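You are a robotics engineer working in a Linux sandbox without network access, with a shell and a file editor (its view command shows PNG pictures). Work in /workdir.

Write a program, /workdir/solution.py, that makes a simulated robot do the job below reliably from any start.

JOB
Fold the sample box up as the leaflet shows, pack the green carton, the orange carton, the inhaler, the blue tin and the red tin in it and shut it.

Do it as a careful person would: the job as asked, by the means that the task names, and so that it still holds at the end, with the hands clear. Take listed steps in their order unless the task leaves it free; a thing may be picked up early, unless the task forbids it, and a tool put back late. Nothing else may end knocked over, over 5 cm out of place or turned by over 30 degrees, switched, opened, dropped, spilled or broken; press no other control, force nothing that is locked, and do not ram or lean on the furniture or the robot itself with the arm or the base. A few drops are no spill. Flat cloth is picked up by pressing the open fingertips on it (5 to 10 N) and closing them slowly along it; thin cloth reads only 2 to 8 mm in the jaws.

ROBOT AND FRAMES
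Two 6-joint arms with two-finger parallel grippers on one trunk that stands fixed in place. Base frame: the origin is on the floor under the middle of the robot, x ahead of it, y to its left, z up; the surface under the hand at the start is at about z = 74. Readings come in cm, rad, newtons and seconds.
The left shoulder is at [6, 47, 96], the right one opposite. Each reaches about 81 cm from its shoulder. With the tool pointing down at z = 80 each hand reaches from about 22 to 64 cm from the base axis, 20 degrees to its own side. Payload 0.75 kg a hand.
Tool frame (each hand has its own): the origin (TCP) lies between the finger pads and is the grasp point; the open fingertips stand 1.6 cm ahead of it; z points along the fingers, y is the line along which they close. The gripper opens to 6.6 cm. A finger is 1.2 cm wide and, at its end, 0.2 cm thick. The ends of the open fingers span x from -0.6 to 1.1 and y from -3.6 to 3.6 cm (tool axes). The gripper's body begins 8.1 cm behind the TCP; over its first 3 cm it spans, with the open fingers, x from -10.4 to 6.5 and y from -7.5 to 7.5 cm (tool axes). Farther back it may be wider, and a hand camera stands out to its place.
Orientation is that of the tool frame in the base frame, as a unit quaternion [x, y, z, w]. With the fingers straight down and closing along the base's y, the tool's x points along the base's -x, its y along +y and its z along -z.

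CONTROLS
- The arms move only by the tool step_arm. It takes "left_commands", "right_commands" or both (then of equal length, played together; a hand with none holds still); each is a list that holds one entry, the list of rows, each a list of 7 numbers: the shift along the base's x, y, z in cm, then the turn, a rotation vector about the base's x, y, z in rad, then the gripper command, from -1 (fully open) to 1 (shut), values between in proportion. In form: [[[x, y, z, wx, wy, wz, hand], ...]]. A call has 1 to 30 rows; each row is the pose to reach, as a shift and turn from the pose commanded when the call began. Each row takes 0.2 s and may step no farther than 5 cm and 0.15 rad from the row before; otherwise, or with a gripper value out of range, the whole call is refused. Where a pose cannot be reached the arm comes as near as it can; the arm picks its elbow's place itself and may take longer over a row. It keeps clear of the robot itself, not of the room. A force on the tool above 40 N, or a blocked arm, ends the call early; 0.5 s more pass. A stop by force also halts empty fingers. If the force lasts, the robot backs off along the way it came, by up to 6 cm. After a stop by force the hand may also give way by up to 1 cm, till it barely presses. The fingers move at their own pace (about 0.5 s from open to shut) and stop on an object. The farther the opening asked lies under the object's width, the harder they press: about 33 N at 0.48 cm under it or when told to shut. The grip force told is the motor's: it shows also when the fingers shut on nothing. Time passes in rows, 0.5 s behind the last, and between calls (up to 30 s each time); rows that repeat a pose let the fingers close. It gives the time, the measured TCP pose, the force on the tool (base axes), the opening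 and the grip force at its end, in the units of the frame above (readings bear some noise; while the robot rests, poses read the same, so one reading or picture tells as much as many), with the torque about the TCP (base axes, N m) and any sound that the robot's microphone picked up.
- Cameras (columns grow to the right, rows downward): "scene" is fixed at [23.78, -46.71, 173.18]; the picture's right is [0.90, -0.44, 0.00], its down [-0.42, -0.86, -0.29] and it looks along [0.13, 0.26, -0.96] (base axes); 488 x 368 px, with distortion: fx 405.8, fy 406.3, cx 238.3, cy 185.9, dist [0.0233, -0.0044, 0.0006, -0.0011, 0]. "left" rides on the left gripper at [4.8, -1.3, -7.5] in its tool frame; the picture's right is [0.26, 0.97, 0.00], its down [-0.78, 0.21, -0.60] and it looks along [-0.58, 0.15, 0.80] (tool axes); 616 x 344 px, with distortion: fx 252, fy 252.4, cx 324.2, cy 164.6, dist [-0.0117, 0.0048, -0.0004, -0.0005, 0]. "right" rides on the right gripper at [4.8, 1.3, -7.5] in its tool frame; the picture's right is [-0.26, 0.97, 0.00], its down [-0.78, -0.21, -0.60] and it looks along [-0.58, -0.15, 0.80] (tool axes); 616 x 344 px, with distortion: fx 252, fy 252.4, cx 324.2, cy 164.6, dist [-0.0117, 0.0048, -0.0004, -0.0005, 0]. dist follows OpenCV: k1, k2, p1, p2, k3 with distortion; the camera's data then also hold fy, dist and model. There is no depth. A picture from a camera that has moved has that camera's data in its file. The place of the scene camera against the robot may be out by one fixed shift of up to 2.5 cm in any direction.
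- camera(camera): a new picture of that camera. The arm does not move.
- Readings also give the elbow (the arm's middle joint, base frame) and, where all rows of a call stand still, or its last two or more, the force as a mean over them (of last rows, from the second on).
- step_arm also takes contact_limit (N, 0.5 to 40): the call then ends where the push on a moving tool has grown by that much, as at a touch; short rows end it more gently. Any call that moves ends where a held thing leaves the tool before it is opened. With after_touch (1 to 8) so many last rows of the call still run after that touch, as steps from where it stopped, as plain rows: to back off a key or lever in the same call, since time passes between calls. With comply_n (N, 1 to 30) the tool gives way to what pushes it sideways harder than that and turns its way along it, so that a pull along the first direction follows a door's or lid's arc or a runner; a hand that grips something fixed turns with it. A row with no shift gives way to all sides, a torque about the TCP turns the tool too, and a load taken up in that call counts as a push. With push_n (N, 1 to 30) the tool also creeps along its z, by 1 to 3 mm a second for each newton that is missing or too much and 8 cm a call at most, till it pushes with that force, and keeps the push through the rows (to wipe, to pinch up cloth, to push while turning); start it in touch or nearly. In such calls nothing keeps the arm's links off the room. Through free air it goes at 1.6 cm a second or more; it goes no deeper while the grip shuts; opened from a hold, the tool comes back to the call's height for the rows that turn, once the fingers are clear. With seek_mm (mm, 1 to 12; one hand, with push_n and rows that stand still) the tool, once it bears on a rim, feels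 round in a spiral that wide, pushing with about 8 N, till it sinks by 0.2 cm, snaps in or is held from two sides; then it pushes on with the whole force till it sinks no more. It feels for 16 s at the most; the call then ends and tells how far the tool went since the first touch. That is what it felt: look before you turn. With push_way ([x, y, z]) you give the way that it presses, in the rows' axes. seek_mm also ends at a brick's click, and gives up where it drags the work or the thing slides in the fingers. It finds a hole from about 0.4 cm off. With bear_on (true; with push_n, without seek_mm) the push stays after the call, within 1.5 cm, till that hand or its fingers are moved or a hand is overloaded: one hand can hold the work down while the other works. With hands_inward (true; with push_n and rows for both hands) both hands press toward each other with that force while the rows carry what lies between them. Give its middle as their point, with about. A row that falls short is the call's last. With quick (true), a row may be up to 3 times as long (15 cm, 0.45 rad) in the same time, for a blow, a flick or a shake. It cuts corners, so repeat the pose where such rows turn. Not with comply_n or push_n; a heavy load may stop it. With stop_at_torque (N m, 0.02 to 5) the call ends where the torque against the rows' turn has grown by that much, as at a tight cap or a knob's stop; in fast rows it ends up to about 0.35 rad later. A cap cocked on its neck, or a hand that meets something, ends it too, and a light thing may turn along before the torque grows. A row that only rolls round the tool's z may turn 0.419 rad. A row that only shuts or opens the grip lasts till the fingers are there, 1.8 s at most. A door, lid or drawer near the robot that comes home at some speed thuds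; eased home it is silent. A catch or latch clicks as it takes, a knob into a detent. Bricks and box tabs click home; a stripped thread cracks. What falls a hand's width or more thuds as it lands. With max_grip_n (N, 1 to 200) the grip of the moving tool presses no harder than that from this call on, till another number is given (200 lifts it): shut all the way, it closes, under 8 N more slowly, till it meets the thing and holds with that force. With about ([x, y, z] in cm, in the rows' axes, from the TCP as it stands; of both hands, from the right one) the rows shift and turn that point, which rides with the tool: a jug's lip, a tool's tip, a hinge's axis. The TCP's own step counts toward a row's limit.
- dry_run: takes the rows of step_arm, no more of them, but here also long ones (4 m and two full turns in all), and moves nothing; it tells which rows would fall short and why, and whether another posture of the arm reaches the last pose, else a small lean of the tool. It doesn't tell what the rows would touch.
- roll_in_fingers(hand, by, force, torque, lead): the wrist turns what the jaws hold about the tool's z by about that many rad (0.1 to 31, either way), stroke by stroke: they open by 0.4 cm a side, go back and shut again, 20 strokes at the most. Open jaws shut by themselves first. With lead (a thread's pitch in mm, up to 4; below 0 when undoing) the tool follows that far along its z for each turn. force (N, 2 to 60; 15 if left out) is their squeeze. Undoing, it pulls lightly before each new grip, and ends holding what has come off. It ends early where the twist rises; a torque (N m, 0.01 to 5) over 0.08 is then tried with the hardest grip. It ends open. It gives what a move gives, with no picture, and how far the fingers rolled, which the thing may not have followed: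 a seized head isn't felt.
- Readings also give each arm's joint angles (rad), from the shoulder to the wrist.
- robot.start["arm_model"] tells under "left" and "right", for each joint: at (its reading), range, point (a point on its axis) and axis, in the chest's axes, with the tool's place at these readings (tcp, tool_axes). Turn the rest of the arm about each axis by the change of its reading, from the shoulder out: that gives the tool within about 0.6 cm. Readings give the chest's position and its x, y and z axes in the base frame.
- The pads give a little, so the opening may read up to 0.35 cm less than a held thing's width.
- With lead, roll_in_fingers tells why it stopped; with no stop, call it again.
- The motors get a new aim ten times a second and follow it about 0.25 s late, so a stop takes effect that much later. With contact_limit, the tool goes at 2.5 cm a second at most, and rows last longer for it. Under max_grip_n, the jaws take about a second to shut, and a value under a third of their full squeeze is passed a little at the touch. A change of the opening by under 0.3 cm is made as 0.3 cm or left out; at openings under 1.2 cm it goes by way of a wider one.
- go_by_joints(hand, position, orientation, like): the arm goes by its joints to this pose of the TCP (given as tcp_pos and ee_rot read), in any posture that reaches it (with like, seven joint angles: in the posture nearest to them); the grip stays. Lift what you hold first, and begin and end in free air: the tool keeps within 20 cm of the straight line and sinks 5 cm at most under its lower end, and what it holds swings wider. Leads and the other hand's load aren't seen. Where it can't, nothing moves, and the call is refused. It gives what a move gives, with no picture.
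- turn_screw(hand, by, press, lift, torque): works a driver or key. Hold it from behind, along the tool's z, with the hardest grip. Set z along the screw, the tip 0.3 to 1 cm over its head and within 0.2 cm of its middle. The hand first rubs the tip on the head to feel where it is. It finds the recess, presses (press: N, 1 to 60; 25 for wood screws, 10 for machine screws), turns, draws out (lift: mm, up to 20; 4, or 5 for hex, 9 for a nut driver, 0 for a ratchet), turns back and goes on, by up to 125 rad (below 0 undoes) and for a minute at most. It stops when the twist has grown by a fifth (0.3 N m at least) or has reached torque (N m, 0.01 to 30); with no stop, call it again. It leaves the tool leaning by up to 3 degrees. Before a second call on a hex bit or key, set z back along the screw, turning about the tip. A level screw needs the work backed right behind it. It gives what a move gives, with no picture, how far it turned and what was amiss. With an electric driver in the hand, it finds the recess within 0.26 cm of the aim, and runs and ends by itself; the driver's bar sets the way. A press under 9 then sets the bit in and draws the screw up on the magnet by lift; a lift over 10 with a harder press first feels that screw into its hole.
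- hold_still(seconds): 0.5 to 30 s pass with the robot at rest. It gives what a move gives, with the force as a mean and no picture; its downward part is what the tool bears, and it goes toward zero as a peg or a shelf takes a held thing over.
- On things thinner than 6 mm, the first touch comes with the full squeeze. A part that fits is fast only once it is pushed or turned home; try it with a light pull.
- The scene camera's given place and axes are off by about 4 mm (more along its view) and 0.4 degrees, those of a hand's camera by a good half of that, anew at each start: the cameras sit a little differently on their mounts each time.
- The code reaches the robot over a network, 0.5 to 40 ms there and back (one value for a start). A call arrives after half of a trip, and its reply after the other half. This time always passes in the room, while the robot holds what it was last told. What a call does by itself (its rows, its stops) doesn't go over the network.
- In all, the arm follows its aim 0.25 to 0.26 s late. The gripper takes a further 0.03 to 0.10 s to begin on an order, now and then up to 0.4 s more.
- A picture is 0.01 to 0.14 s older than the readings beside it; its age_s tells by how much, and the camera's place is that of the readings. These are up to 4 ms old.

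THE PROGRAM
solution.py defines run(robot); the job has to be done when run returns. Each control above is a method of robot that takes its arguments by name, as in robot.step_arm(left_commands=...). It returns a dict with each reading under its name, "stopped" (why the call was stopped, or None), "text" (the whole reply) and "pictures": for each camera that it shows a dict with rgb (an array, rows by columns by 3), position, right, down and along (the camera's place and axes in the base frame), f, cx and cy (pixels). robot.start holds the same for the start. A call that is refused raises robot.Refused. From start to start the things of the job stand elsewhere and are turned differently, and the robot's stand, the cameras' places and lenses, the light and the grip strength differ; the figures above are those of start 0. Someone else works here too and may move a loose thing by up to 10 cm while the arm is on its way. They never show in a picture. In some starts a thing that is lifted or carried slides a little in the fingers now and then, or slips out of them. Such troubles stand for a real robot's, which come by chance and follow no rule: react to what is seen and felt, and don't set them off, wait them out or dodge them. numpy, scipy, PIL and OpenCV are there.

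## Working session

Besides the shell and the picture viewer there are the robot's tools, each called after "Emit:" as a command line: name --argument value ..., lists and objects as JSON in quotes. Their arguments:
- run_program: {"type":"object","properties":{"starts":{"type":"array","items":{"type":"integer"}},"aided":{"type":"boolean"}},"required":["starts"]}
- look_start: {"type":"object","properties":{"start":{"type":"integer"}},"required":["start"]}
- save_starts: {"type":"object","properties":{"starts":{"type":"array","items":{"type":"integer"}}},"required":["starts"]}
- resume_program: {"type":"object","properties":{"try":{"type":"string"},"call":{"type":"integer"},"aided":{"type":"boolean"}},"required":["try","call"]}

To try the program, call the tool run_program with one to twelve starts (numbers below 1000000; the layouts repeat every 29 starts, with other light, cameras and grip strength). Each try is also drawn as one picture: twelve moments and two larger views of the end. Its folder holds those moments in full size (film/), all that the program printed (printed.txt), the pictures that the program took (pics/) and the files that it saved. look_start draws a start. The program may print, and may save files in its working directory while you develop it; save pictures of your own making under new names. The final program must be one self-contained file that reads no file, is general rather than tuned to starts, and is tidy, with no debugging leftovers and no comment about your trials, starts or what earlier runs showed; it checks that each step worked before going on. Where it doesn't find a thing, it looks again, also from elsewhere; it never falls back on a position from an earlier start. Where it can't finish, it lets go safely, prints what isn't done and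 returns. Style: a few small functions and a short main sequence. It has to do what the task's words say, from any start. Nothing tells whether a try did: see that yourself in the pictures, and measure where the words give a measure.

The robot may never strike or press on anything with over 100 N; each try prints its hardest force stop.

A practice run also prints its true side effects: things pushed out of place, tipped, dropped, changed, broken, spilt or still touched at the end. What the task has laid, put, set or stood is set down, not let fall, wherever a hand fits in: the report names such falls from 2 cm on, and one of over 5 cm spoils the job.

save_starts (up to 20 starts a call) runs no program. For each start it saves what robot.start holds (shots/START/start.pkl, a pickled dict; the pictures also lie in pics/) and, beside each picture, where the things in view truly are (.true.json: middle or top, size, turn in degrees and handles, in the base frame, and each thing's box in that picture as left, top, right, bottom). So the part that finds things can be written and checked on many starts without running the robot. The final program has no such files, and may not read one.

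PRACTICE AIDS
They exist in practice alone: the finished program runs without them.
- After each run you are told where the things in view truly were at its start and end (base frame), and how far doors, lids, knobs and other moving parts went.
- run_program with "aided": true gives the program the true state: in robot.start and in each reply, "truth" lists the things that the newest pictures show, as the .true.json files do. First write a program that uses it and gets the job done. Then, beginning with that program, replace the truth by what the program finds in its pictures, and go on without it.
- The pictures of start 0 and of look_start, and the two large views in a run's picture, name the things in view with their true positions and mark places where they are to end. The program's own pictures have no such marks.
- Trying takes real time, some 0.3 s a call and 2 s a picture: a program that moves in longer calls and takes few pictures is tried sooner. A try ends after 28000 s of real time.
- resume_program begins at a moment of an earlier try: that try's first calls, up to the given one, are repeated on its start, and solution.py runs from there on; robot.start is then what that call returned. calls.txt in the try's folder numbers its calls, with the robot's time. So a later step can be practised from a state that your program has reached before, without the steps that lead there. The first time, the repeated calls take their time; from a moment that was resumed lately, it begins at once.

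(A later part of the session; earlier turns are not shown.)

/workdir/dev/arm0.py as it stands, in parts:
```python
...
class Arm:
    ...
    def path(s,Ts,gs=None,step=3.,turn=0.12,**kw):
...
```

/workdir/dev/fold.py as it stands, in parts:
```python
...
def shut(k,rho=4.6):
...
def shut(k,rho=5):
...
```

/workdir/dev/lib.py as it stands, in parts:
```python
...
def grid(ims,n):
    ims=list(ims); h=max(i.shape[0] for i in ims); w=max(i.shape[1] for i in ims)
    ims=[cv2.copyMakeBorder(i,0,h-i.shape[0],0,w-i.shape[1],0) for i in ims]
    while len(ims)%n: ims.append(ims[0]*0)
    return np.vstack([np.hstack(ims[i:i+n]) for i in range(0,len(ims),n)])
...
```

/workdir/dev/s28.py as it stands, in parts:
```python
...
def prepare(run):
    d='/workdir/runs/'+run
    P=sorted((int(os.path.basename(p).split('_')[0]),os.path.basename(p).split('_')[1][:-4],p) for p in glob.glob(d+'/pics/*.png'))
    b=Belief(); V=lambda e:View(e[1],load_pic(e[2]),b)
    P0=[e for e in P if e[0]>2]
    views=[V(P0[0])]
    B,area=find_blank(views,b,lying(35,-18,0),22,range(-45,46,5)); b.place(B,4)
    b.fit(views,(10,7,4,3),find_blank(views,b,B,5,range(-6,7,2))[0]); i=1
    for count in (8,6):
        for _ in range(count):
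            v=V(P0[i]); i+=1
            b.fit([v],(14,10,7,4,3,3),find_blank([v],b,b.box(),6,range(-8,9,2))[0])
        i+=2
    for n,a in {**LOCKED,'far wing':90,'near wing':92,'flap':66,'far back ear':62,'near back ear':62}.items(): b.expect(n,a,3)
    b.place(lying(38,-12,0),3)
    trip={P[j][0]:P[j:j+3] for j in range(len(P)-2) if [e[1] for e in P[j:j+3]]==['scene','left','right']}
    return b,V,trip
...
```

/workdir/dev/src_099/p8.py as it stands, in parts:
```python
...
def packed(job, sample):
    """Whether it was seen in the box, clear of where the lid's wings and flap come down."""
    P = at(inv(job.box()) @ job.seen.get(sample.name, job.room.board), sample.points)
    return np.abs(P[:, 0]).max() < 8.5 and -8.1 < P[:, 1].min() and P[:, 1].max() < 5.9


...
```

Emit:
run_program --starts '[224,233,234,235,236,237,238,239,243,244,245]'

```text
start 224: the program ran to its end; ended at 1461 s after 990 calls; force stops 7, the hardest at 44 N; side effects: none; picture: runs/099_start224/film.png
truly, at the start (base frame, cm): sample box middle [36.7, -21.5, 74.1], turned 178.0 degrees; green carton middle [64.5, 11.3, 75.8], turned -127.0 degrees; sample box inside top [36.7, -21.7, 74.3], turned 178.0 degrees; orange carton middle [59.2, 15.2, 75.8], turned -127.0 degrees; inhaler middle [53.5, 18.9, 75.8], turned -127.0 degrees; blue tin middle [50.5, 26.3, 75.8], turned -127.0 degrees; red tin middle [46.1, 20.4, 75.8], turned -127.0 degrees; sample box wall top middle [37.1, -9.1, 74.1], turned to -0.0 degrees (shut 90.0, open 0.0); sample box inner wall middle [37.2, -6.3, 74.1], turned to -0.0 degrees (shut 90.0, open 0.0); sample box front wall middle [37.0, -11.9, 74.1], turned to -0.0 degrees (shut 90.0, open 0.0); sample box right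 front ear middle [25.4, -11.4, 74.1], turned to -0.0 degrees (shut 90.0, open 0.0); sample box left front ear middle [48.6, -12.1, 74.1], turned to -0.0 degrees (shut 90.0, open 0.0); sample box right side middle [25.1, -21.1, 74.1], turned to -0.0 degrees (shut 90.0, open 0.0); sample box left side middle [48.4, -21.8, 74.1], turned to 0.0 degrees (shut 90.0, open 0.0); sample box back wall middle [36.5, -31.1, 74.1], turned to -0.0 degrees (shut 90.0, open 0.0); sample box right back ear middle [24.9, -30.7, 74.1], turned to 0.0 degrees (shut 90.0, open 0.0)
truly, at the end (base frame, cm): sample box middle [30.5, -10.7, 74.1], turned 169.0 degrees; sample box inside top [30.5, -10.8, 74.3], turned 169.0 degrees; sample box right lid wing middle [22.1, -9.5, 77.0], turned to 94.4 degrees (shut 90.0, open 0.0); sample box lid middle [30.4, -11.4, 78.8], turned to 94.5 degrees (shut 90.0, open 0.0); sample box right side middle [21.6, -8.9, 76.6], turned to 89.6 degrees (shut 90.0, open 0.0); sample box right back ear middle [22.9, -16.1, 76.6], turned to 89.4 degrees (shut 90.0, open 0.0); sample box wall top middle [31.9, -3.9, 79.1], turned to 81.3 degrees (shut 90.0, open 0.0); sample box back wall middle [29.1, -17.8, 76.6], turned to 87.5 degrees (shut 90.0, open 0.0); sample box inner wall middle [31.8, -4.3, 76.7], turned to 97.8 degrees (shut 90.0, open 0.0); sample box lid flap middle [31.7, -4.8, 76.6], turned to 85.2 degrees (shut 90.0, open 0.0); sample box front wall middle [31.9, -3.6, 76.6], turned to 89.5 degrees (shut 90.0, open 0.0); sample box left side middle [39.5, -12.4, 76.6], turned to 89.6 degrees (shut 90.0, open 0.0); sample board middle [56.1, 17.5, 74.4], turned -127.0 degrees
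truly, parts that move: sample box wall top turns from 90 (shut) to 0 (open) degrees: -0 at the start, -0 to 142.1 on the way, 81.3 at the end; sample box inner wall turns from 90 (shut) to 0 (open) degrees: -0 at the start, -1.1 to 121.6 on the way, 97.8 at the end; sample box front wall turns from 90 (shut) to 0 (open) degrees: -0 at the start, -5 to 95.1 on the way, 89.5 at the end; sample box right front ear turns from 90 (shut) to 0 (open) degrees: -0 at the start, -9.5 to 125.6 on the way, 89.6 at the end; sample box left front ear turns from 90 (shut) to 0 (open) degrees: -0 at the start, -18.5 to 118.7 on the way, 89.6 at the end; sample box right side turns from 90 (shut) to 0 (open) degrees: -0 at the start, -0 to 138.9 on the way, 89.6 at the end; sample box left side turns from 90 (shut) to 0 (open) degrees: 0 at the start, 0 to 142.7 on the way, 89.6 at the end; sample box back wall turns from 90 (shut) to 0 (open) degrees: -0 at the start, -7.3 to 90.5 on the way, 87.5 at the end

start 233: the program ran to its end; ended at 1261 s after 855 calls; force stops 3, the hardest at 56 N; side effects: none; picture: runs/099_start233/film.png
truly, at the start (base frame, cm): sample box middle [32.9, -17.9, 74.1], turned 158.0 degrees; green carton middle [50.1, 13.2, 75.8], turned -150.0 degrees; sample box inside top [32.8, -18.0, 74.3], turned 158.0 degrees; orange carton middle [46.8, 18.9, 75.8], turned -150.0 degrees; inhaler middle [43.1, 24.6, 75.8], turned -150.0 degrees; blue tin middle [43.3, 32.5, 75.8], turned -150.0 degrees; red tin middle [36.9, 28.9, 75.8], turned -150.0 degrees; sample box front wall middle [36.4, -8.9, 74.1], turned to -0.0 degrees (shut 90.0, open 0.0); sample box wall top middle [37.5, -6.3, 74.1], turned to -0.0 degrees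 (shut 90.0, open 0.0); sample box inner wall middle [38.5, -3.8, 74.1], turned to 0.0 degrees (shut 90.0, open 0.0); sample box right front ear middle [25.7, -4.5, 74.1], turned to -0.0 degrees (shut 90.0, open 0.0); sample box left front ear middle [47.3, -13.1, 74.1], turned to -0.0 degrees (shut 90.0, open 0.0); sample box right side middle [22.1, -13.6, 74.1], turned to 0.0 degrees (shut 90.0, open 0.0); sample box left side middle [43.7, -22.1, 74.1], turned to 0.0 degrees (shut 90.0, open 0.0); sample box back wall middle [29.3, -26.8, 74.1], turned to -0.0 degrees (shut 90.0, open 0.0); sample board middle [44.7, 22.5, 74.4], turned -150.0 degrees
truly, at the end (base frame, cm): sample box middle [29.6, -9.2, 74.1], turned 174.0 degrees; sample box right lid wing middle [21.0, -8.8, 77.1], turned to 94.0 degrees (shut 90.0, open 0.0); sample box lid middle [29.5, -9.9, 79.0], turned to 93.2 degrees (shut 90.0, open 0.0); sample box right side middle [20.4, -8.3, 76.6], turned to 89.3 degrees (shut 90.0, open 0.0); sample box wall top middle [30.2, -2.4, 79.1], turned to 83.8 degrees (shut 90.0, open 0.0); sample box right back ear middle [22.5, -15.4, 76.6], turned to 89.4 degrees (shut 90.0, open 0.0); sample box lid flap middle [30.1, -3.2, 76.9], turned to 86.4 degrees (shut 90.0, open 0.0); sample box inner wall middle [30.2, -2.8, 76.7], turned to 95.3 degrees (shut 90.0, open 0.0); sample box back wall middle [28.8, -16.5, 76.6], turned to 87.5 degrees (shut 90.0, open 0.0); sample box front wall middle [30.3, -2.1, 76.6], turned to 89.4 degrees (shut 90.0, open 0.0); sample box left side middle [38.7, -10.1, 76.6], turned to 89.3 degrees (shut 90.0, open 0.0); sample board middle [44.8, 22.5, 74.4], turned -150.0 degrees; sample box leaflet middle [59.9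, -23.3, 87.3], turned -92.0 degrees
truly, parts that move: sample box front wall turns from 90 (shut) to 0 (open) degrees: -0 at the start, -8.2 to 96.6 on the way, 89.4 at the end; sample box wall top turns from 90 (shut) to 0 (open) degrees: -0 at the start, -0 to 140.6 on the way, 83.8 at the end; sample box inner wall turns from 90 (shut) to 0 (open) degrees: 0 at the start, -0.9 to 107.1 on the way, 95.3 at the end; sample box right front ear turns from 90 (shut) to 0 (open) degrees: -0 at the start, -5.8 to 135.4 on the way, 89.6 at the end; sample box left front ear turns from 90 (shut) to 0 (open) degrees: -0 at the start, -4.7 to 123.3 on the way, 89.6 at the end; sample box right side turns from 90 (shut) to 0 (open) degrees: 0 at the start, 0 to 137.3 on the way, 89.3 at the end; sample box left side turns from 90 (shut) to 0 (open) degrees: 0 at the start, 0 to 136.2 on the way, 89.3 at the end; sample box back wall turns from 90 (shut) to 0 (open) degrees: -0 at the start, -1.3 to 90.5 on the way, 87.5 at the end

start 234: the program ran to its end; ended at 1376 s after 928 calls; force stops 2, the hardest at 48 N; side effects: none; picture: runs/099_start234/film.png
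truly, at the start (base frame, cm): sample box middle [36.0, -31.3, 74.1], turned 177.0 degrees; green carton middle [44.7, -4.5, 75.8], turned -159.0 degrees; sample box inside top [36.0, -31.5, 74.3], turned 177.0 degrees; orange carton middle [42.4, 1.7, 75.8], turned -159.0 degrees; inhaler middle [39.6, 7.9, 75.8], turned -159.0 degrees; blue tin middle [41.0, 15.7, 75.8], turned -159.0 degrees; red tin middle [34.1, 13.1, 75.8], turned -159.0 degrees; sample box front wall middle [36.5, -21.7, 74.1], turned to -0.0 degrees (shut 90.0, open 0.0); sample box wall top middle [36.6, -18.9, 74.1], turned to -0.0 degrees (shut 90.0, open 0.0); sample board middle [40.9, 5.6, 74.4], turned -159.0 degrees; sample box inner wall middle [36.8, -16.2, 74.1], turned to 0.0 degrees (shut 90.0, open 0.0); sample box left front ear middle [48.1, -22.1, 74.1], turned to -0.0 degrees (shut 90.0, open 0.0); sample box right front ear middle [24.9, -21.0, 74.1], turned to -0.0 degrees (shut 90.0, open 0.0); sample box left side middle [47.7, -31.8, 74.1], turned to 0.0 degrees (shut 90.0, open 0.0); sample box right side middle [24.4, -30.8, 74.1], turned to 0.0 degrees (shut 90.0, open 0.0); sample box back wall middle [35.6, -40.9, 74.1], turned to -0.0 degrees (shut 90.0, open 0.0)
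truly, at the end (base frame, cm): sample box right lid wing middle [29.9, -23.9, 77.0], turned to 92.3 degrees (shut 90.0, open 0.0); sample box right side middle [29.3, -23.6, 76.6], turned to 90.0 degrees (shut 90.0, open 0.0); sample box lid middle [38.3, -21.9, 78.9], turned to 93.8 degrees (shut 90.0, open 0.0); sample box wall top middle [36.3, -14.6, 79.1], turned to 83.9 degrees (shut 90.0, open 0.0); sample box lid flap middle [36.6, -15.4, 76.7], turned to 85.9 degrees (shut 90.0, open 0.0); sample box back wall middle [40.0, -28.3, 76.6], turned to 87.5 degrees (shut 90.0, open 0.0); sample box inner wall middle [36.4, -15.0, 76.7], turned to 95.2 degrees (shut 90.0, open 0.0); sample box front wall middle [36.3, -14.3, 76.6], turned to 89.4 degrees (shut 90.0, open 0.0); sample box left side middle [47.0, -18.9, 76.6], turned to 89.7 degrees (shut 90.0, open 0.0); sample board middle [40.9, 5.6, 74.4], turned -159.0 degrees
truly, parts that move: sample box front wall turns from 90 (shut) to 0 (open) degrees: -0 at the start, -2.4 to 96.7 on the way, 89.4 at the end; sample box wall top turns from 90 (shut) to 0 (open) degrees: -0 at the start, -0 to 141.2 on the way, 83.9 at the end; sample box inner wall turns from 90 (shut) to 0 (open) degrees: 0 at the start, -4 to 107.8 on the way, 95.2 at the end; sample box left front ear turns from 90 (shut) to 0 (open) degrees: -0 at the start, -20.5 to 126.5 on the way, 89.6 at the end; sample box right front ear turns from 90 (shut) to 0 (open) degrees: -0 at the start, -5.8 to 127.9 on the way, 89.6 at the end; sample box left side turns from 90 (shut) to 0 (open) degrees: 0 at the start, 0 to 143 on the way, 89.7 at the end; sample box right side turns from 90 (shut) to 0 (open) degrees: 0 at the start, 0 to 137.7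 on the way, 90 at the end; sample box back wall turns from 90 (shut) to 0 (open) degrees: -0 at the start, -6.2 to 90.5 on the way, 87.5 at the end

start 235: the program ran to its end; ended at 1297 s after 858 calls; force stops 0; side effects: none; picture: runs/099_start235/film.png
truly, at the start (base frame, cm): sample box middle [34.4, -15.5, 74.1], turned -159.0 degrees; green carton middle [39.2, 18.5, 75.8], turned 87.0 degrees; sample box inside top [34.5, -15.7, 74.3], turned -159.0 degrees; orange carton middle [45.8, 18.2, 75.8], turned 87.0 degrees; inhaler middle [52.6, 18.3, 75.8], turned 87.0 degrees; blue tin middle [59.2, 13.8, 75.8], turned 87.0 degrees; red tin middle [59.6, 21.2, 75.8], turned 87.0 degrees; sample box left side middle [45.3, -11.4, 74.1], turned to 0.0 degrees (shut 90.0, open 0.0); sample box front wall middle [31.0, -6.5, 74.1], turned to -0.0 degrees (shut 90.0, open 0.0); sample box back wall middle [37.8, -24.5, 74.1], turned to -0.0 degrees (shut 90.0, open 0.0); sample box left back ear middle [48.6, -20.4, 74.1], turned to 0.0 degrees (shut 90.0, open 0.0); sample box left front ear middle [41.8, -2.3, 74.1], turned to -0.0 degrees (shut 90.0, open 0.0); sample box wall top middle [30.0, -3.9, 74.1], turned to -0.0 degrees (shut 90.0, open 0.0); sample box inner wall middle [29.1, -1.3, 74.1], turned to 0.0 degrees (shut 90.0, open 0.0); sample box right side middle [23.5, -19.6, 74.1], turned to 0.0 degrees (shut 90.0, open 0.0); sample box right back ear middle [26.9, -28.6, 74.1], turned to 0.0 degrees (shut 90.0, open 0.0)
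truly, at the end (base frame, cm): sample box middle [30.2, -10.0, 74.1], turned -170.0 degrees; sample box right lid wing middle [21.8, -11.9, 77.2], turned to 94.0 degrees (shut 90.0, open 0.0); sample box lid middle [30.3, -10.7, 79.1], turned to 92.5 degrees (shut 90.0, open 0.0); sample box right side middle [21.2, -11.6, 76.6], turned to 89.2 degrees (shut 90.0, open 0.0); sample box wall top middle [29.0, -3.3, 79.1], turned to 84.1 degrees (shut 90.0, open 0.0); sample box right back ear middle [25.1, -17.9, 76.6], turned to 89.4 degrees (shut 90.0, open 0.0); sample box lid flap middle [29.2, -4.1, 77.1], turned to 87.2 degrees (shut 90.0, open 0.0); sample box inner wall middle [29.1, -3.6, 76.7], turned to 95.0 degrees (shut 90.0, open 0.0); sample box back wall middle [31.5, -17.2, 76.6], turned to 87.4 degrees (shut 90.0, open 0.0); sample box front wall middle [29.0, -2.9, 76.6], turned to 89.4 degrees (shut 90.0, open 0.0); sample box left side middle [39.2, -8.4, 76.6], turned to 89.5 degrees (shut 90.0, open 0.0); sample board middle [50.1, 18.0, 74.4], turned 87.0 degrees
truly, parts that move: sample box left side turns from 90 (shut) to 0 (open) degrees: 0 at the start, 0 to 145.9 on the way, 89.5 at the end; sample box front wall turns from 90 (shut) to 0 (open) degrees: -0 at the start, -6 to 104.9 on the way, 89.4 at the end; sample box back wall turns from 90 (shut) to 0 (open) degrees: -0 at the start, -1.9 to 90.5 on the way, 87.4 at the end; sample box left back ear turns from 90 (shut) to 0 (open) degrees: 0 at the start, -26.6 to 152.7 on the way, 89.4 at the end; sample box left front ear turns from 90 (shut) to 0 (open) degrees: -0 at the start, -26.6 to 146.9 on the way, 89.6 at the end; sample box wall top turns from 90 (shut) to 0 (open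) degrees: -0 at the start, -0.1 to 143.5 on the way, 84.1 at the end; sample box inner wall turns from 90 (shut) to 0 (open) degrees: 0 at the start, -4.1 to 108.5 on the way, 95 at the end; sample box right side turns from 90 (shut) to 0 (open) degrees: 0 at the start, 0 to 138.1 on the way, 89.2 at the end

start 236: the program ran to its end; ended at 1361 s after 911 calls; force stops 3, the hardest at 45 N; side effects: none; picture: runs/099_start236/film.png
truly, at the start (base frame, cm): sample box middle [32.2, -12.4, 74.1], turned 150.0 degrees; green carton middle [45.9, 31.6, 75.8], turned -41.0 degrees; sample box inside top [32.1, -12.5, 74.3], turned 150.0 degrees; orange carton middle [41.6, 26.6, 75.8], turned -41.0 degrees; inhaler middle [37.5, 21.1, 75.8], turned -41.0 degrees; blue tin middle [29.9, 18.6, 75.8], turned -41.0 degrees; red tin middle [35.5, 13.8, 75.8], turned -41.0 degrees; sample box right front ear middle [26.9, 1.8, 74.1], turned to -0.0 degrees (shut 90.0, open 0.0); sample box right side middle [22.1, -6.6, 74.1], turned to 0.0 degrees (shut 90.0, open 0.0); sample box front wall middle [36.9, -4.0, 74.1], turned to -0.0 degrees (shut 90.0, open 0.0); sample box wall top middle [38.3, -1.6, 74.1], turned to -0.0 degrees (shut 90.0, open 0.0); sample box inner wall middle [39.6, 0.8, 74.1], turned to -0.0 degrees (shut 90.0, open 0.0); sample board middle [38.8, 23.4, 74.4], turned -41.0 degrees; sample box right back ear middle [17.4, -15.0, 74.1], turned to 0.0 degrees (shut 90.0, open 0.0); sample box back wall middle [27.4, -20.7, 74.1], turned to -0.0 degrees (shut 90.0, open 0.0); sample box left front ear middle [47.1, -9.6, 74.1], turned to -0.0 degrees (shut 90.0, open 0.0)
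truly, at the end (base frame, cm): sample box inside top [30.4, -10.8, 74.3], turned 175.0 degrees; sample box right lid wing middle [21.8, -10.3, 76.9], turned to 92.1 degrees (shut 90.0, open 0.0); sample box right side middle [21.3, -9.8, 76.6], turned to 89.6 degrees (shut 90.0, open 0.0); sample box lid middle [30.4, -11.3, 78.8], turned to 94.7 degrees (shut 90.0, open 0.0); sample box wall top middle [31.0, -3.8, 79.1], turned to 82.9 degrees (shut 90.0, open 0.0); sample box inner wall middle [31.0, -4.1, 76.7], turned to 96.3 degrees (shut 90.0, open 0.0); sample box lid flap middle [30.9, -4.6, 76.5], turned to 85.0 degrees (shut 90.0, open 0.0); sample box back wall middle [29.8, -17.8, 76.6], turned to 87.6 degrees (shut 90.0, open 0.0); sample box front wall middle [31.0, -3.4, 76.6], turned to 89.5 degrees (shut 90.0, open 0.0); sample board middle [38.9, 23.4, 74.4], turned -41.0 degrees; sample box left side middle [39.5, -11.4, 76.6], turned to 89.6 degrees (shut 90.0, open 0.0)
truly, parts that move: sample box right front ear turns from 90 (shut) to 0 (open) degrees: -0 at the start, -21.4 to 129 on the way, 89.6 at the end; sample box right side turns from 90 (shut) to 0 (open) degrees: 0 at the start, 0 to 143.1 on the way, 89.6 at the end; sample box front wall turns from 90 (shut) to 0 (open) degrees: -0 at the start, -6.7 to 95.1 on the way, 89.5 at the end; sample box wall top turns from 90 (shut) to 0 (open) degrees: -0 at the start, -0.1 to 147 on the way, 82.9 at the end; sample box inner wall turns from 90 (shut) to 0 (open) degrees: -0 at the start, -1.8 to 108.4 on the way, 96.3 at the end; sample box right back ear turns from 90 (shut) to 0 (open) degrees: 0 at the start, -21.4 to 152.3 on the way, 89.5 at the end; sample box back wall turns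 from 90 (shut) to 0 (open) degrees: -0 at the start, -6.7 to 90.5 on the way, 87.6 at the end; sample box left front ear turns from 90 (shut) to 0 (open) degrees: -0 at the start, -2 to 116.3 on the way, 89.6 at the end

start 237: the program ran to its end; ended at 1242 s after 821 calls; force stops 2, the hardest at 46 N; side effects: none; picture: runs/099_start237/film.png
truly, at the start (base frame, cm): sample box middle [37.1, -15.0, 74.1], turned -174.0 degrees; green carton middle [53.1, 24.6, 75.8], turned -61.0 degrees; sample box inside top [37.1, -15.2, 74.3], turned -174.0 degrees; orange carton middle [47.3, 21.4, 75.8], turned -61.0 degrees; inhaler middle [41.5, 17.7, 75.8], turned -61.0 degrees; blue tin middle [33.6, 18.1, 75.8], turned -61.0 degrees; red tin middle [37.1, 11.6, 75.8], turned -61.0 degrees; sample board middle [43.6, 19.4, 74.4], turned -61.0 degrees; sample box right front ear middle [24.5, -6.6, 74.1], turned to -0.0 degrees (shut 90.0, open 0.0); sample box wall top middle [35.7, -2.7, 74.1], turned to -0.0 degrees (shut 90.0, open 0.0); sample box front wall middle [36.0, -5.5, 74.1], turned to -0.0 degrees (shut 90.0, open 0.0); sample box inner wall middle [35.4, 0.0, 74.1], turned to 0.0 degrees (shut 90.0, open 0.0); sample box right side middle [25.5, -16.3, 74.1], turned to 0.0 degrees (shut 90.0, open 0.0); sample box left front ear middle [47.5, -4.1, 74.1], turned to -0.0 degrees (shut 90.0, open 0.0); sample box right back ear middle [26.6, -25.8, 74.1], turned to 0.0 degrees (shut 90.0, open 0.0); sample box back wall middle [38.2, -24.6, 74.1], turned to -0.0 degrees (shut 90.0, open 0.0)
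truly, at the end (base frame, cm): sample box middle [30.3, -9.8, 74.1], turned -171.0 degrees; sample box right lid wing middle [21.9, -11.4, 77.5], turned to 93.1 degrees (shut 90.0, open 0.0); sample box lid middle [30.4, -10.5, 79.3], turned to 90.4 degrees (shut 90.0, open 0.0); sample box right side middle [21.2, -11.2, 76.6], turned to 89.0 degrees (shut 90.0, open 0.0); sample box right back ear middle [25.0, -17.5, 76.6], turned to 89.4 degrees (shut 90.0, open 0.0); sample box wall top middle [29.3, -3.0, 79.1], turned to 83.6 degrees (shut 90.0, open 0.0); sample box lid flap middle [29.4, -3.8, 77.6], turned to 88.8 degrees (shut 90.0, open 0.0); sample box back wall middle [31.4, -17.0, 76.6], turned to 87.2 degrees (shut 90.0, open 0.0); sample box inner wall middle [29.3, -3.4, 76.7], turned to 95.5 degrees (shut 90.0, open 0.0); sample box front wall middle [29.2, -2.7, 76.6], turned to 89.4 degrees (shut 90.0, open 0.0); sample box left side middle [39.4, -8.4, 76.6], turned to 89.0 degrees (shut 90.0, open 0.0); sample board middle [43.6, 19.4, 74.4], turned -61.0 degrees
truly, parts that move: sample box right front ear turns from 90 (shut) to 0 (open) degrees: -0 at the start, -12.4 to 139.7 on the way, 89.6 at the end; sample box wall top turns from 90 (shut) to 0 (open) degrees: -0 at the start, -0 to 146.4 on the way, 83.6 at the end; sample box front wall turns from 90 (shut) to 0 (open) degrees: -0 at the start, -7.1 to 98.4 on the way, 89.4 at the end; sample box inner wall turns from 90 (shut) to 0 (open) degrees: 0 at the start, -1 to 108.8 on the way, 95.5 at the end; sample box right side turns from 90 (shut) to 0 (open) degrees: 0 at the start, 0 to 140.5 on the way, 89 at the end; sample box left front ear turns from 90 (shut) to 0 (open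) degrees: -0 at the start, -21.2 to 131.3 on the way, 89.6 at the end; sample box right back ear turns from 90 (shut) to 0 (open) degrees: 0 at the start, -12.4 to 158.9 on the way, 89.4 at the end; sample box back wall turns from 90 (shut) to 0 (open) degrees: -0 at the start, -3.4 to 90.5 on the way, 87.2 at the end

start 238: the program ran to its end; ended at 1248 s after 832 calls; force stops 1, the hardest at 40 N; side effects: none; picture: runs/099_start238/film.png
truly, at the start (base frame, cm): sample box middle [27.6, -22.7, 74.1], turned 174.0 degrees; green carton middle [55.3, 18.7, 75.8], turned -41.0 degrees; sample box inside top [27.6, -22.9, 74.3], turned 174.0 degrees; orange carton middle [51.0, 13.7, 75.8], turned -41.0 degrees; inhaler middle [46.8, 8.3, 75.8], turned -41.0 degrees; blue tin middle [39.2, 6.0, 75.8], turned -41.0 degrees; red tin middle [44.8, 1.1, 75.8], turned -41.0 degrees; sample box left side middle [39.2, -23.9, 74.1], turned to 0.0 degrees (shut 90.0, open 0.0); sample box left front ear middle [40.1, -14.2, 74.1], turned to -0.0 degrees (shut 90.0, open 0.0); sample box front wall middle [28.6, -13.1, 74.1], turned to -0.0 degrees (shut 90.0, open 0.0); sample board middle [48.2, 10.6, 74.4], turned -41.0 degrees; sample box wall top middle [28.9, -10.4, 74.1], turned to -0.0 degrees (shut 90.0, open 0.0); sample box left back ear middle [38.2, -33.4, 74.1], turned to 0.0 degrees (shut 90.0, open 0.0); sample box inner wall middle [29.2, -7.6, 74.1], turned to -0.0 degrees (shut 90.0, open 0.0); sample box back wall middle [26.6, -32.3, 74.1], turned to -0.0 degrees (shut 90.0, open 0.0); sample box right side middle [16.0, -21.5, 74.1], turned to -0.0 degrees (shut 90.0, open 0.0)
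truly, at the end (base frame, cm): sample box middle [29.8, -9.6, 74.1], turned -168.0 degrees; sample box right lid wing middle [21.5, -11.7, 77.1], turned to 93.9 degrees (shut 90.0, open 0.0); sample box lid middle [29.9, -10.3, 79.0], turned to 93.1 degrees (shut 90.0, open 0.0); sample box right side middle [20.8, -11.4, 76.6], turned to 89.3 degrees (shut 90.0, open 0.0); sample box wall top middle [28.4, -2.9, 79.1], turned to 87.0 degrees (shut 90.0, open 0.0); sample box lid flap middle [28.6, -3.7, 76.9], turned to 86.6 degrees (shut 90.0, open 0.0); sample box back wall middle [31.3, -16.7, 76.6], turned to 87.4 degrees (shut 90.0, open 0.0); sample box inner wall middle [28.5, -3.2, 76.7], turned to 92.1 degrees (shut 90.0, open 0.0); sample box front wall middle [28.4, -2.6, 76.6], turned to 89.4 degrees (shut 90.0, open 0.0); sample box left side middle [38.8, -7.7, 76.6], turned to 89.3 degrees (shut 90.0, open 0.0); sample board middle [48.2, 10.6, 74.4], turned -41.0 degrees
truly, parts that move: sample box left side turns from 90 (shut) to 0 (open) degrees: 0 at the start, 0 to 146.9 on the way, 89.3 at the end; sample box left front ear turns from 90 (shut) to 0 (open) degrees: -0 at the start, -25.8 to 118.4 on the way, 89.6 at the end; sample box front wall turns from 90 (shut) to 0 (open) degrees: -0 at the start, -5.2 to 93.5 on the way, 89.4 at the end; sample box wall top turns from 90 (shut) to 0 (open) degrees: -0 at the start, -0 to 142.6 on the way, 87 at the end; sample box left back ear turns from 90 (shut) to 0 (open) degrees: 0 at the start, -25.9 to 149.4 on the way, 89.4 at the end; sample box inner wall turns from 90 (shut) to 0 (open) degrees: -0 at the start, -1 to 108.2 on the way, 92.1 at the end; sample box back wall turns from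 90 (shut) to 0 (open) degrees: -0 at the start, -1.7 to 90.5 on the way, 87.4 at the end; sample box right side turns from 90 (shut) to 0 (open) degrees: -0 at the start, -0 to 138.9 on the way, 89.3 at the end

start 239: the program ran to its end; ended at 1241 s after 845 calls; force stops 1, the hardest at 60 N; side effects: none; picture: runs/099_start239/film.png
truly, at the start (base frame, cm): sample box middle [27.1, -23.6, 74.1], turned 156.0 degrees; green carton middle [52.4, 7.9, 75.8], turned -123.0 degrees; sample box inside top [27.0, -23.8, 74.3], turned 156.0 degrees; orange carton middle [46.8, 11.4, 75.8], turned -123.0 degrees; inhaler middle [40.8, 14.7, 75.8], turned -123.0 degrees; blue tin middle [37.3, 21.9, 75.8], turned -123.0 degrees; red tin middle [33.3, 15.7, 75.8], turned -123.0 degrees; sample box left front ear middle [41.7, -19.5, 74.1], turned to -0.0 degrees (shut 90.0, open 0.0); sample box left side middle [37.7, -28.4, 74.1], turned to 0.0 degrees (shut 90.0, open 0.0); sample box front wall middle [31.0, -14.8, 74.1], turned to -0.0 degrees (shut 90.0, open 0.0); sample box wall top middle [32.2, -12.3, 74.1], turned to -0.0 degrees (shut 90.0, open 0.0); sample box inner wall middle [33.3, -9.8, 74.1], turned to 0.0 degrees (shut 90.0, open 0.0); sample box leaflet middle [62.1, -27.0, 87.3], turned -100.0 degrees; sample box left back ear middle [33.8, -37.1, 74.1], turned to 0.0 degrees (shut 90.0, open 0.0); sample box back wall middle [23.2, -32.4, 74.1], turned to -0.0 degrees (shut 90.0, open 0.0); sample box right front ear middle [20.5, -10.0, 74.1], turned to -0.0 degrees (shut 90.0, open 0.0)
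truly, at the end (base frame, cm): sample box middle [30.8, -9.5, 74.1], turned -171.0 degrees; sample box inside top [30.9, -9.7, 74.3], turned -171.0 degrees; sample box right lid wing middle [22.4, -11.2, 77.1], turned to 92.8 degrees (shut 90.0, open 0.0); sample box lid middle [30.9, -10.2, 78.9], turned to 93.5 degrees (shut 90.0, open 0.0); sample box right side middle [21.8, -10.9, 76.6], turned to 89.5 degrees (shut 90.0, open 0.0); sample box wall top middle [29.8, -2.7, 79.1], turned to 83.1 degrees (shut 90.0, open 0.0); sample box lid flap middle [29.9, -3.6, 76.8], turned to 86.2 degrees (shut 90.0, open 0.0); sample box inner wall middle [29.9, -3.1, 76.7], turned to 96.1 degrees (shut 90.0, open 0.0); sample box back wall middle [31.9, -16.7, 76.6], turned to 87.5 degrees (shut 90.0, open 0.0); sample box front wall middle [29.8, -2.4, 76.6], turned to 89.5 degrees (shut 90.0, open 0.0); sample box left side middle [39.9, -8.2, 76.6], turned to 89.5 degrees (shut 90.0, open 0.0); sample board middle [43.4, 13.6, 74.4], turned -123.0 degrees; sample box leaflet middle [62.3, -27.1, 87.3], turned -100.0 degrees
truly, parts that move: sample box left front ear turns from 90 (shut) to 0 (open) degrees: -0 at the start, -29.4 to 119.5 on the way, 89.6 at the end; sample box left side turns from 90 (shut) to 0 (open) degrees: 0 at the start, 0 to 147.8 on the way, 89.5 at the end; sample box front wall turns from 90 (shut) to 0 (open) degrees: -0 at the start, -5.6 to 93.8 on the way, 89.5 at the end; sample box wall top turns from 90 (shut) to 0 (open) degrees: -0 at the start, -0 to 144.9 on the way, 83.1 at the end; sample box inner wall turns from 90 (shut) to 0 (open) degrees: 0 at the start, -1.1 to 108.4 on the way, 96.1 at the end; sample box left back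 ear turns from 90 (shut) to 0 (open) degrees: 0 at the start, -29.4 to 150.4 on the way, 89.4 at the end; sample box back wall turns from 90 (shut) to 0 (open) degrees: -0 at the start, -5.8 to 90.5 on the way, 87.5 at the end; sample box right front ear turns from 90 (shut) to 0 (open) degrees: -0 at the start, -5.6 to 127.9 on the way, 89.6 at the end

start 243: the program ran to its end; ended at 1440 s after 958 calls; force stops 3, the hardest at 40 N; side effects: none; picture: runs/099_start243/film.png
truly, at the start (base frame, cm): sample box middle [34.5, -22.2, 74.1], turned 173.0 degrees; green carton middle [36.8, 26.6, 75.8], turned 10.0 degrees; sample box inside top [34.5, -22.4, 74.3], turned 173.0 degrees; orange carton middle [37.9, 20.1, 75.8], turned 10.0 degrees; inhaler middle [39.5, 13.5, 75.8], turned 10.0 degrees; blue tin middle [36.6, 6.1, 75.8], turned 10.0 degrees; red tin middle [43.9, 7.3, 75.8], turned 10.0 degrees; sample board middle [38.6, 16.0, 74.4], turned 10.0 degrees; sample box front wall middle [35.7, -12.7, 74.1], turned to -0.0 degrees (shut 90.0, open 0.0); sample box wall top middle [36.0, -9.9, 74.1], turned to -0.0 degrees (shut 90.0, open 0.0); sample box inner wall middle [36.3, -7.2, 74.1], turned to 0.0 degrees (shut 90.0, open 0.0); sample box right front ear middle [24.2, -11.1, 74.1], turned to -0.0 degrees (shut 90.0, open 0.0); sample box right side middle [23.0, -20.8, 74.1], turned to 0.0 degrees (shut 90.0, open 0.0); sample box left front ear middle [47.2, -14.0, 74.1], turned to -0.0 degrees (shut 90.0, open 0.0); sample box left side middle [46.0, -23.6, 74.1], turned to 0.0 degrees (shut 90.0, open 0.0); sample box back wall middle [33.3, -31.8, 74.1], turned to -0.0 degrees (shut 90.0, open 0.0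)
truly, at the end (base frame, cm): sample box right lid wing middle [21.8, -7.8, 77.0], turned to 91.4 degrees (shut 90.0, open 0.0); sample box lid middle [30.3, -9.1, 78.9], turned to 93.8 degrees (shut 90.0, open 0.0); sample box right side middle [21.3, -7.3, 76.6], turned to 89.5 degrees (shut 90.0, open 0.0); sample box wall top middle [31.3, -1.6, 79.0], turned to 90.9 degrees (shut 90.0, open 0.0); sample box lid flap middle [31.2, -2.4, 76.7], turned to 85.9 degrees (shut 90.0, open 0.0); sample box inner wall middle [31.2, -2.0, 76.6], turned to 88.2 degrees (shut 90.0, open 0.0); sample box back wall middle [29.5, -15.6, 76.6], turned to 87.5 degrees (shut 90.0, open 0.0); sample box front wall middle [31.3, -1.3, 76.6], turned to 89.4 degrees (shut 90.0, open 0.0); sample box left side middle [39.5, -9.5, 76.6], turned to 89.5 degrees (shut 90.0, open 0.0); sample board middle [38.7, 15.9, 74.4], turned 10.0 degrees
truly, parts that move: sample box front wall turns from 90 (shut) to 0 (open) degrees: -0 at the start, -4.1 to 97.8 on the way, 89.4 at the end; sample box wall top turns from 90 (shut) to 0 (open) degrees: -0 at the start, -0 to 148.7 on the way, 90.9 at the end; sample box inner wall turns from 90 (shut) to 0 (open) degrees: 0 at the start, -0.9 to 109.1 on the way, 88.2 at the end; sample box right front ear turns from 90 (shut) to 0 (open) degrees: -0 at the start, -6.2 to 139.4 on the way, 89.6 at the end; sample box right side turns from 90 (shut) to 0 (open) degrees: 0 at the start, 0 to 137.6 on the way, 89.5 at the end; sample box left front ear turns from 90 (shut) to 0 (open) degrees: -0 at the start, -24.6 to 130.1 on the way, 89.6 at the end; sample box left side turns from 90 (shut) to 0 (open) degrees: 0 at the start, 0 to 146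 on the way, 89.5 at the end; sample box back wall turns from 90 (shut) to 0 (open) degrees: -0 at the start, -1.7 to 90.5 on the way, 87.5 at the end

start 244: the program ran to its end; ended at 1179 s after 806 calls; force stops 1, the hardest at 40 N; side effects: none; picture: runs/099_start244/film.png
truly, at the start (base frame, cm): sample box middle [33.2, -6.6, 74.1], turned 166.0 degrees; green carton middle [46.0, 37.3, 75.8], turned -13.0 degrees; sample box inside top [33.2, -6.8, 74.3], turned 166.0 degrees; orange carton middle [44.5, 30.9, 75.8], turned -13.0 degrees; inhaler middle [43.5, 24.2, 75.8], turned -13.0 degrees; blue tin middle [37.9, 18.5, 75.8], turned -13.0 degrees; red tin middle [45.1, 16.8, 75.8], turned -13.0 degrees; sample box right side middle [22.0, -3.7, 74.1], turned to 0.0 degrees (shut 90.0, open 0.0); sample box right front ear middle [24.5, 5.7, 74.1], turned to -0.0 degrees (shut 90.0, open 0.0); sample box front wall middle [35.7, 2.7, 74.1], turned to -0.0 degrees (shut 90.0, open 0.0); sample box wall top middle [36.4, 5.4, 74.1], turned to -0.0 degrees (shut 90.0, open 0.0); sample box inner wall middle [37.0, 8.1, 74.1], turned to 0.0 degrees (shut 90.0, open 0.0); sample box right back ear middle [19.6, -13.0, 74.1], turned to 0.0 degrees (shut 90.0, open 0.0); sample box back wall middle [30.8, -15.9, 74.1], turned to -0.0 degrees (shut 90.0, open 0.0); sample box left side middle [44.5, -9.5, 74.1], turned to 0.0 degrees (shut 90.0, open 0.0); sample box left front ear middle [46.9, -0.1, 74.1], turned to -0.0 degrees (shut 90.0, open 0.0)
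truly, at the end (base frame, cm): sample box middle [30.4, -10.5, 74.1], turned -166.0 degrees; sample box right lid wing middle [22.2, -13.0, 77.4], turned to 93.6 degrees (shut 90.0, open 0.0); sample box lid middle [30.6, -11.2, 79.3], turned to 90.8 degrees (shut 90.0, open 0.0); sample box right side middle [21.5, -12.8, 76.6], turned to 89.0 degrees (shut 90.0, open 0.0); sample box right back ear middle [25.8, -18.7, 76.6], turned to 89.4 degrees (shut 90.0, open 0.0); sample box wall top middle [28.7, -3.9, 79.1], turned to 83.5 degrees (shut 90.0, open 0.0); sample box lid flap middle [28.9, -4.7, 77.5], turned to 88.5 degrees (shut 90.0, open 0.0); sample box back wall middle [32.2, -17.6, 76.6], turned to 87.3 degrees (shut 90.0, open 0.0); sample box inner wall middle [28.8, -4.2, 76.7], turned to 95.6 degrees (shut 90.0, open 0.0); sample box front wall middle [28.6, -3.5, 76.6], turned to 89.4 degrees (shut 90.0, open 0.0); sample box left side middle [39.3, -8.2, 76.6], turned to 89.0 degrees (shut 90.0, open 0.0); sample board middle [43.6, 26.8, 74.4], turned -13.0 degrees; sample box leaflet middle [61.3, -21.8, 87.3], turned -97.0 degrees
truly, parts that move: sample box right side turns from 90 (shut) to 0 (open) degrees: 0 at the start, 0 to 138.2 on the way, 89 at the end; sample box right front ear turns from 90 (shut) to 0 (open) degrees: -0 at the start, -7.3 to 129.4 on the way, 89.6 at the end; sample box front wall turns from 90 (shut) to 0 (open) degrees: -0 at the start, -5.4 to 90.4 on the way, 89.4 at the end; sample box wall top turns from 90 (shut) to 0 (open) degrees: -0 at the start, -0.1 to 144.5 on the way, 83.5 at the end; sample box inner wall turns from 90 (shut) to 0 (open) degrees: 0 at the start, -1.4 to 108.9 on the way, 95.6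 at the end; sample box right back ear turns from 90 (shut) to 0 (open) degrees: 0 at the start, -7.3 to 152.6 on the way, 89.4 at the end; sample box back wall turns from 90 (shut) to 0 (open) degrees: -0 at the start, -1.7 to 90.5 on the way, 87.3 at the end; sample box left side turns from 90 (shut) to 0 (open) degrees: 0 at the start, 0 to 142.1 on the way, 89 at the end

start 245: the program ran to its end; ended at 1271 s after 856 calls; force stops 2, the hardest at 48 N; side effects: none; picture: runs/099_start245/film.png
truly, at the start (base frame, cm): sample box middle [32.0, -14.3, 74.1], turned -158.0 degrees; green carton middle [32.5, 17.4, 75.8], turned 128.0 degrees; sample box inside top [32.1, -14.5, 74.3], turned -158.0 degrees; orange carton middle [37.7, 21.5, 75.8], turned 128.0 degrees; inhaler middle [42.8, 26.1, 75.8], turned 128.0 degrees; blue tin middle [50.7, 27.0, 75.8], turned 128.0 degrees; red tin middle [46.1, 32.8, 75.8], turned 128.0 degrees; sample box front wall middle [28.5, -5.4, 74.1], turned to -0.0 degrees (shut 90.0, open 0.0); sample box left front ear middle [39.2, -1.0, 74.1], turned to -0.0 degrees (shut 90.0, open 0.0); sample box wall top middle [27.5, -2.8, 74.1], turned to -0.0 degrees (shut 90.0, open 0.0); sample box left side middle [42.8, -10.1, 74.1], turned to 0.0 degrees (shut 90.0, open 0.0); sample box inner wall middle [26.5, -0.2, 74.1], turned to 0.0 degrees (shut 90.0, open 0.0); sample board middle [41.0, 24.1, 74.4], turned 128.0 degrees; sample box back wall middle [35.6, -23.3, 74.1], turned to -0.0 degrees (shut 90.0, open 0.0); sample box left back ear middle [46.3, -19.0, 74.1], turned to 0.0 degrees (shut 90.0, open 0.0); sample box right side middle [21.2, -18.6, 74.1], turned to 0.0 degrees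 (shut 90.0, open 0.0)
truly, at the end (base frame, cm): sample box middle [30.6, -10.4, 74.1], turned -171.0 degrees; sample box right lid wing middle [22.2, -12.1, 77.2], turned to 95.2 degrees (shut 90.0, open 0.0); sample box lid middle [30.7, -11.1, 79.0], turned to 92.7 degrees (shut 90.0, open 0.0); sample box right side middle [21.5, -11.8, 76.6], turned to 89.3 degrees (shut 90.0, open 0.0); sample box wall top middle [29.5, -3.6, 79.1], turned to 83.8 degrees (shut 90.0, open 0.0); sample box right back ear middle [25.2, -18.1, 76.6], turned to 89.4 degrees (shut 90.0, open 0.0); sample box lid flap middle [29.7, -4.4, 77.0], turned to 87.0 degrees (shut 90.0, open 0.0); sample box inner wall middle [29.6, -4.0, 76.7], turned to 95.3 degrees (shut 90.0, open 0.0); sample box front wall middle [29.5, -3.3, 76.6], turned to 89.4 degrees (shut 90.0, open 0.0); sample box back wall middle [31.7, -17.6, 76.6], turned to 87.4 degrees (shut 90.0, open 0.0); sample board middle [41.0, 24.1, 74.4], turned 128.0 degrees; sample box left side middle [39.6, -9.0, 76.6], turned to 89.3 degrees (shut 90.0, open 0.0); sample box leaflet middle [61.3, -17.7, 87.3], turned -85.0 degrees
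truly, parts that move: sample box front wall turns from 90 (shut) to 0 (open) degrees: -0 at the start, -8.1 to 94.5 on the way, 89.4 at the end; sample box left front ear turns from 90 (shut) to 0 (open) degrees: -0 at the start, -18.1 to 118.4 on the way, 89.6 at the end; sample box wall top turns from 90 (shut) to 0 (open) degrees: -0 at the start, -0 to 144.7 on the way, 83.8 at the end; sample box left side turns from 90 (shut) to 0 (open) degrees: 0 at the start, 0 to 142.7 on the way, 89.3 at the end; sample box inner wall turns from 90 (shut) to 0 (open) degrees: 0 at the start, -1.1 to 107.8 on the way, 95.3 at the end; sample box back wall turns from 90 (shut) to 0 (open) degrees: -0 at the start, -1.8 to 90.5 on the way, 87.4 at the end; sample box left back ear turns from 90 (shut) to 0 (open) degrees: 0 at the start, -18.3 to 152.4 on the way, 89.4 at the end; sample box right side turns from 90 (shut) to 0 (open) degrees: 0 at the start, 0 to 141.7 on the way, 89.3 at the end
```

```bash
cd /workdir && for r in runs/099_start*; do echo "$r: $(cat $r/printed.txt | head -3)"; done; ls runs/099_start233/film; cd dev && cat > s33.py <<'E'
from lib import *
a=[];e=[]
for d in sorted(glob.glob('/workdir/runs/099_start*')):
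    P=sorted((int(os.path.basename(p).split('_')[0]),os.path.basename(p).split('_')[1][:-4],p) for p in glob.glob(d+'/pics/*.png'))
    trip=[P[j:j+3] for j in range(len(P)-2) if [x[1] for x in P[j:j+3]]==['scene','left','right']]
    print(d[-3:],[t[0][0] for t in trip[-8:]])
    def lab(f,s):
        im=cv2.imread(f); cv2.putText(im,s,(4,22),0,0.8,(255,0,255),2); return im
    a.append(lab(trip[-2][1][2],d[-3:]+' %d'%trip[-2][0][0])); e.append(lab(trip[-1][2][2],d[-3:]))
cv2.imwrite('/tmp/packed.png',grid(a,3)); cv2.imwrite('/tmp/shut.png',grid(e,3))
E
python s33.py
```

```text
runs/099_start224: 
runs/099_start233: 
runs/099_start234: 
runs/099_start235: 
runs/099_start236: 
runs/099_start237: 
runs/099_start238: 
runs/099_start239: 
runs/099_start243: 
runs/099_start244: 
runs/099_start245: 
00_0s.png
01_87s.png
02_190s.png
03_413s.png
04_553s.png
05_729s.png
06_853s.png
07_928s.png
08_998s.png
09_1129s.png
10_1182s.png
11_1261s.png
224 [849, 877, 899, 918, 941, 963, 981, 1025]
233 [719, 745, 767, 787, 806, 824, 845, 888]
234 [806, 828, 851, 869, 888, 907, 916, 960]
235 [725, 750, 773, 792, 812, 833, 854, 894]
236 [767, 793, 817, 838, 857, 878, 899, 945]
237 [693, 719, 740, 758, 777, 794, 812, 856]
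238 [699, 722, 745, 766, 785, 804, 822, 866]
239 [704, 730, 755, 773, 795, 812, 831, 880]
243 [788, 801, 820, 842, 862, 906, 953, 993]
244 [680, 706, 726, 743, 756, 777, 797, 841]
245 [728, 756, 776, 794, 812, 832, 850, 893]
```

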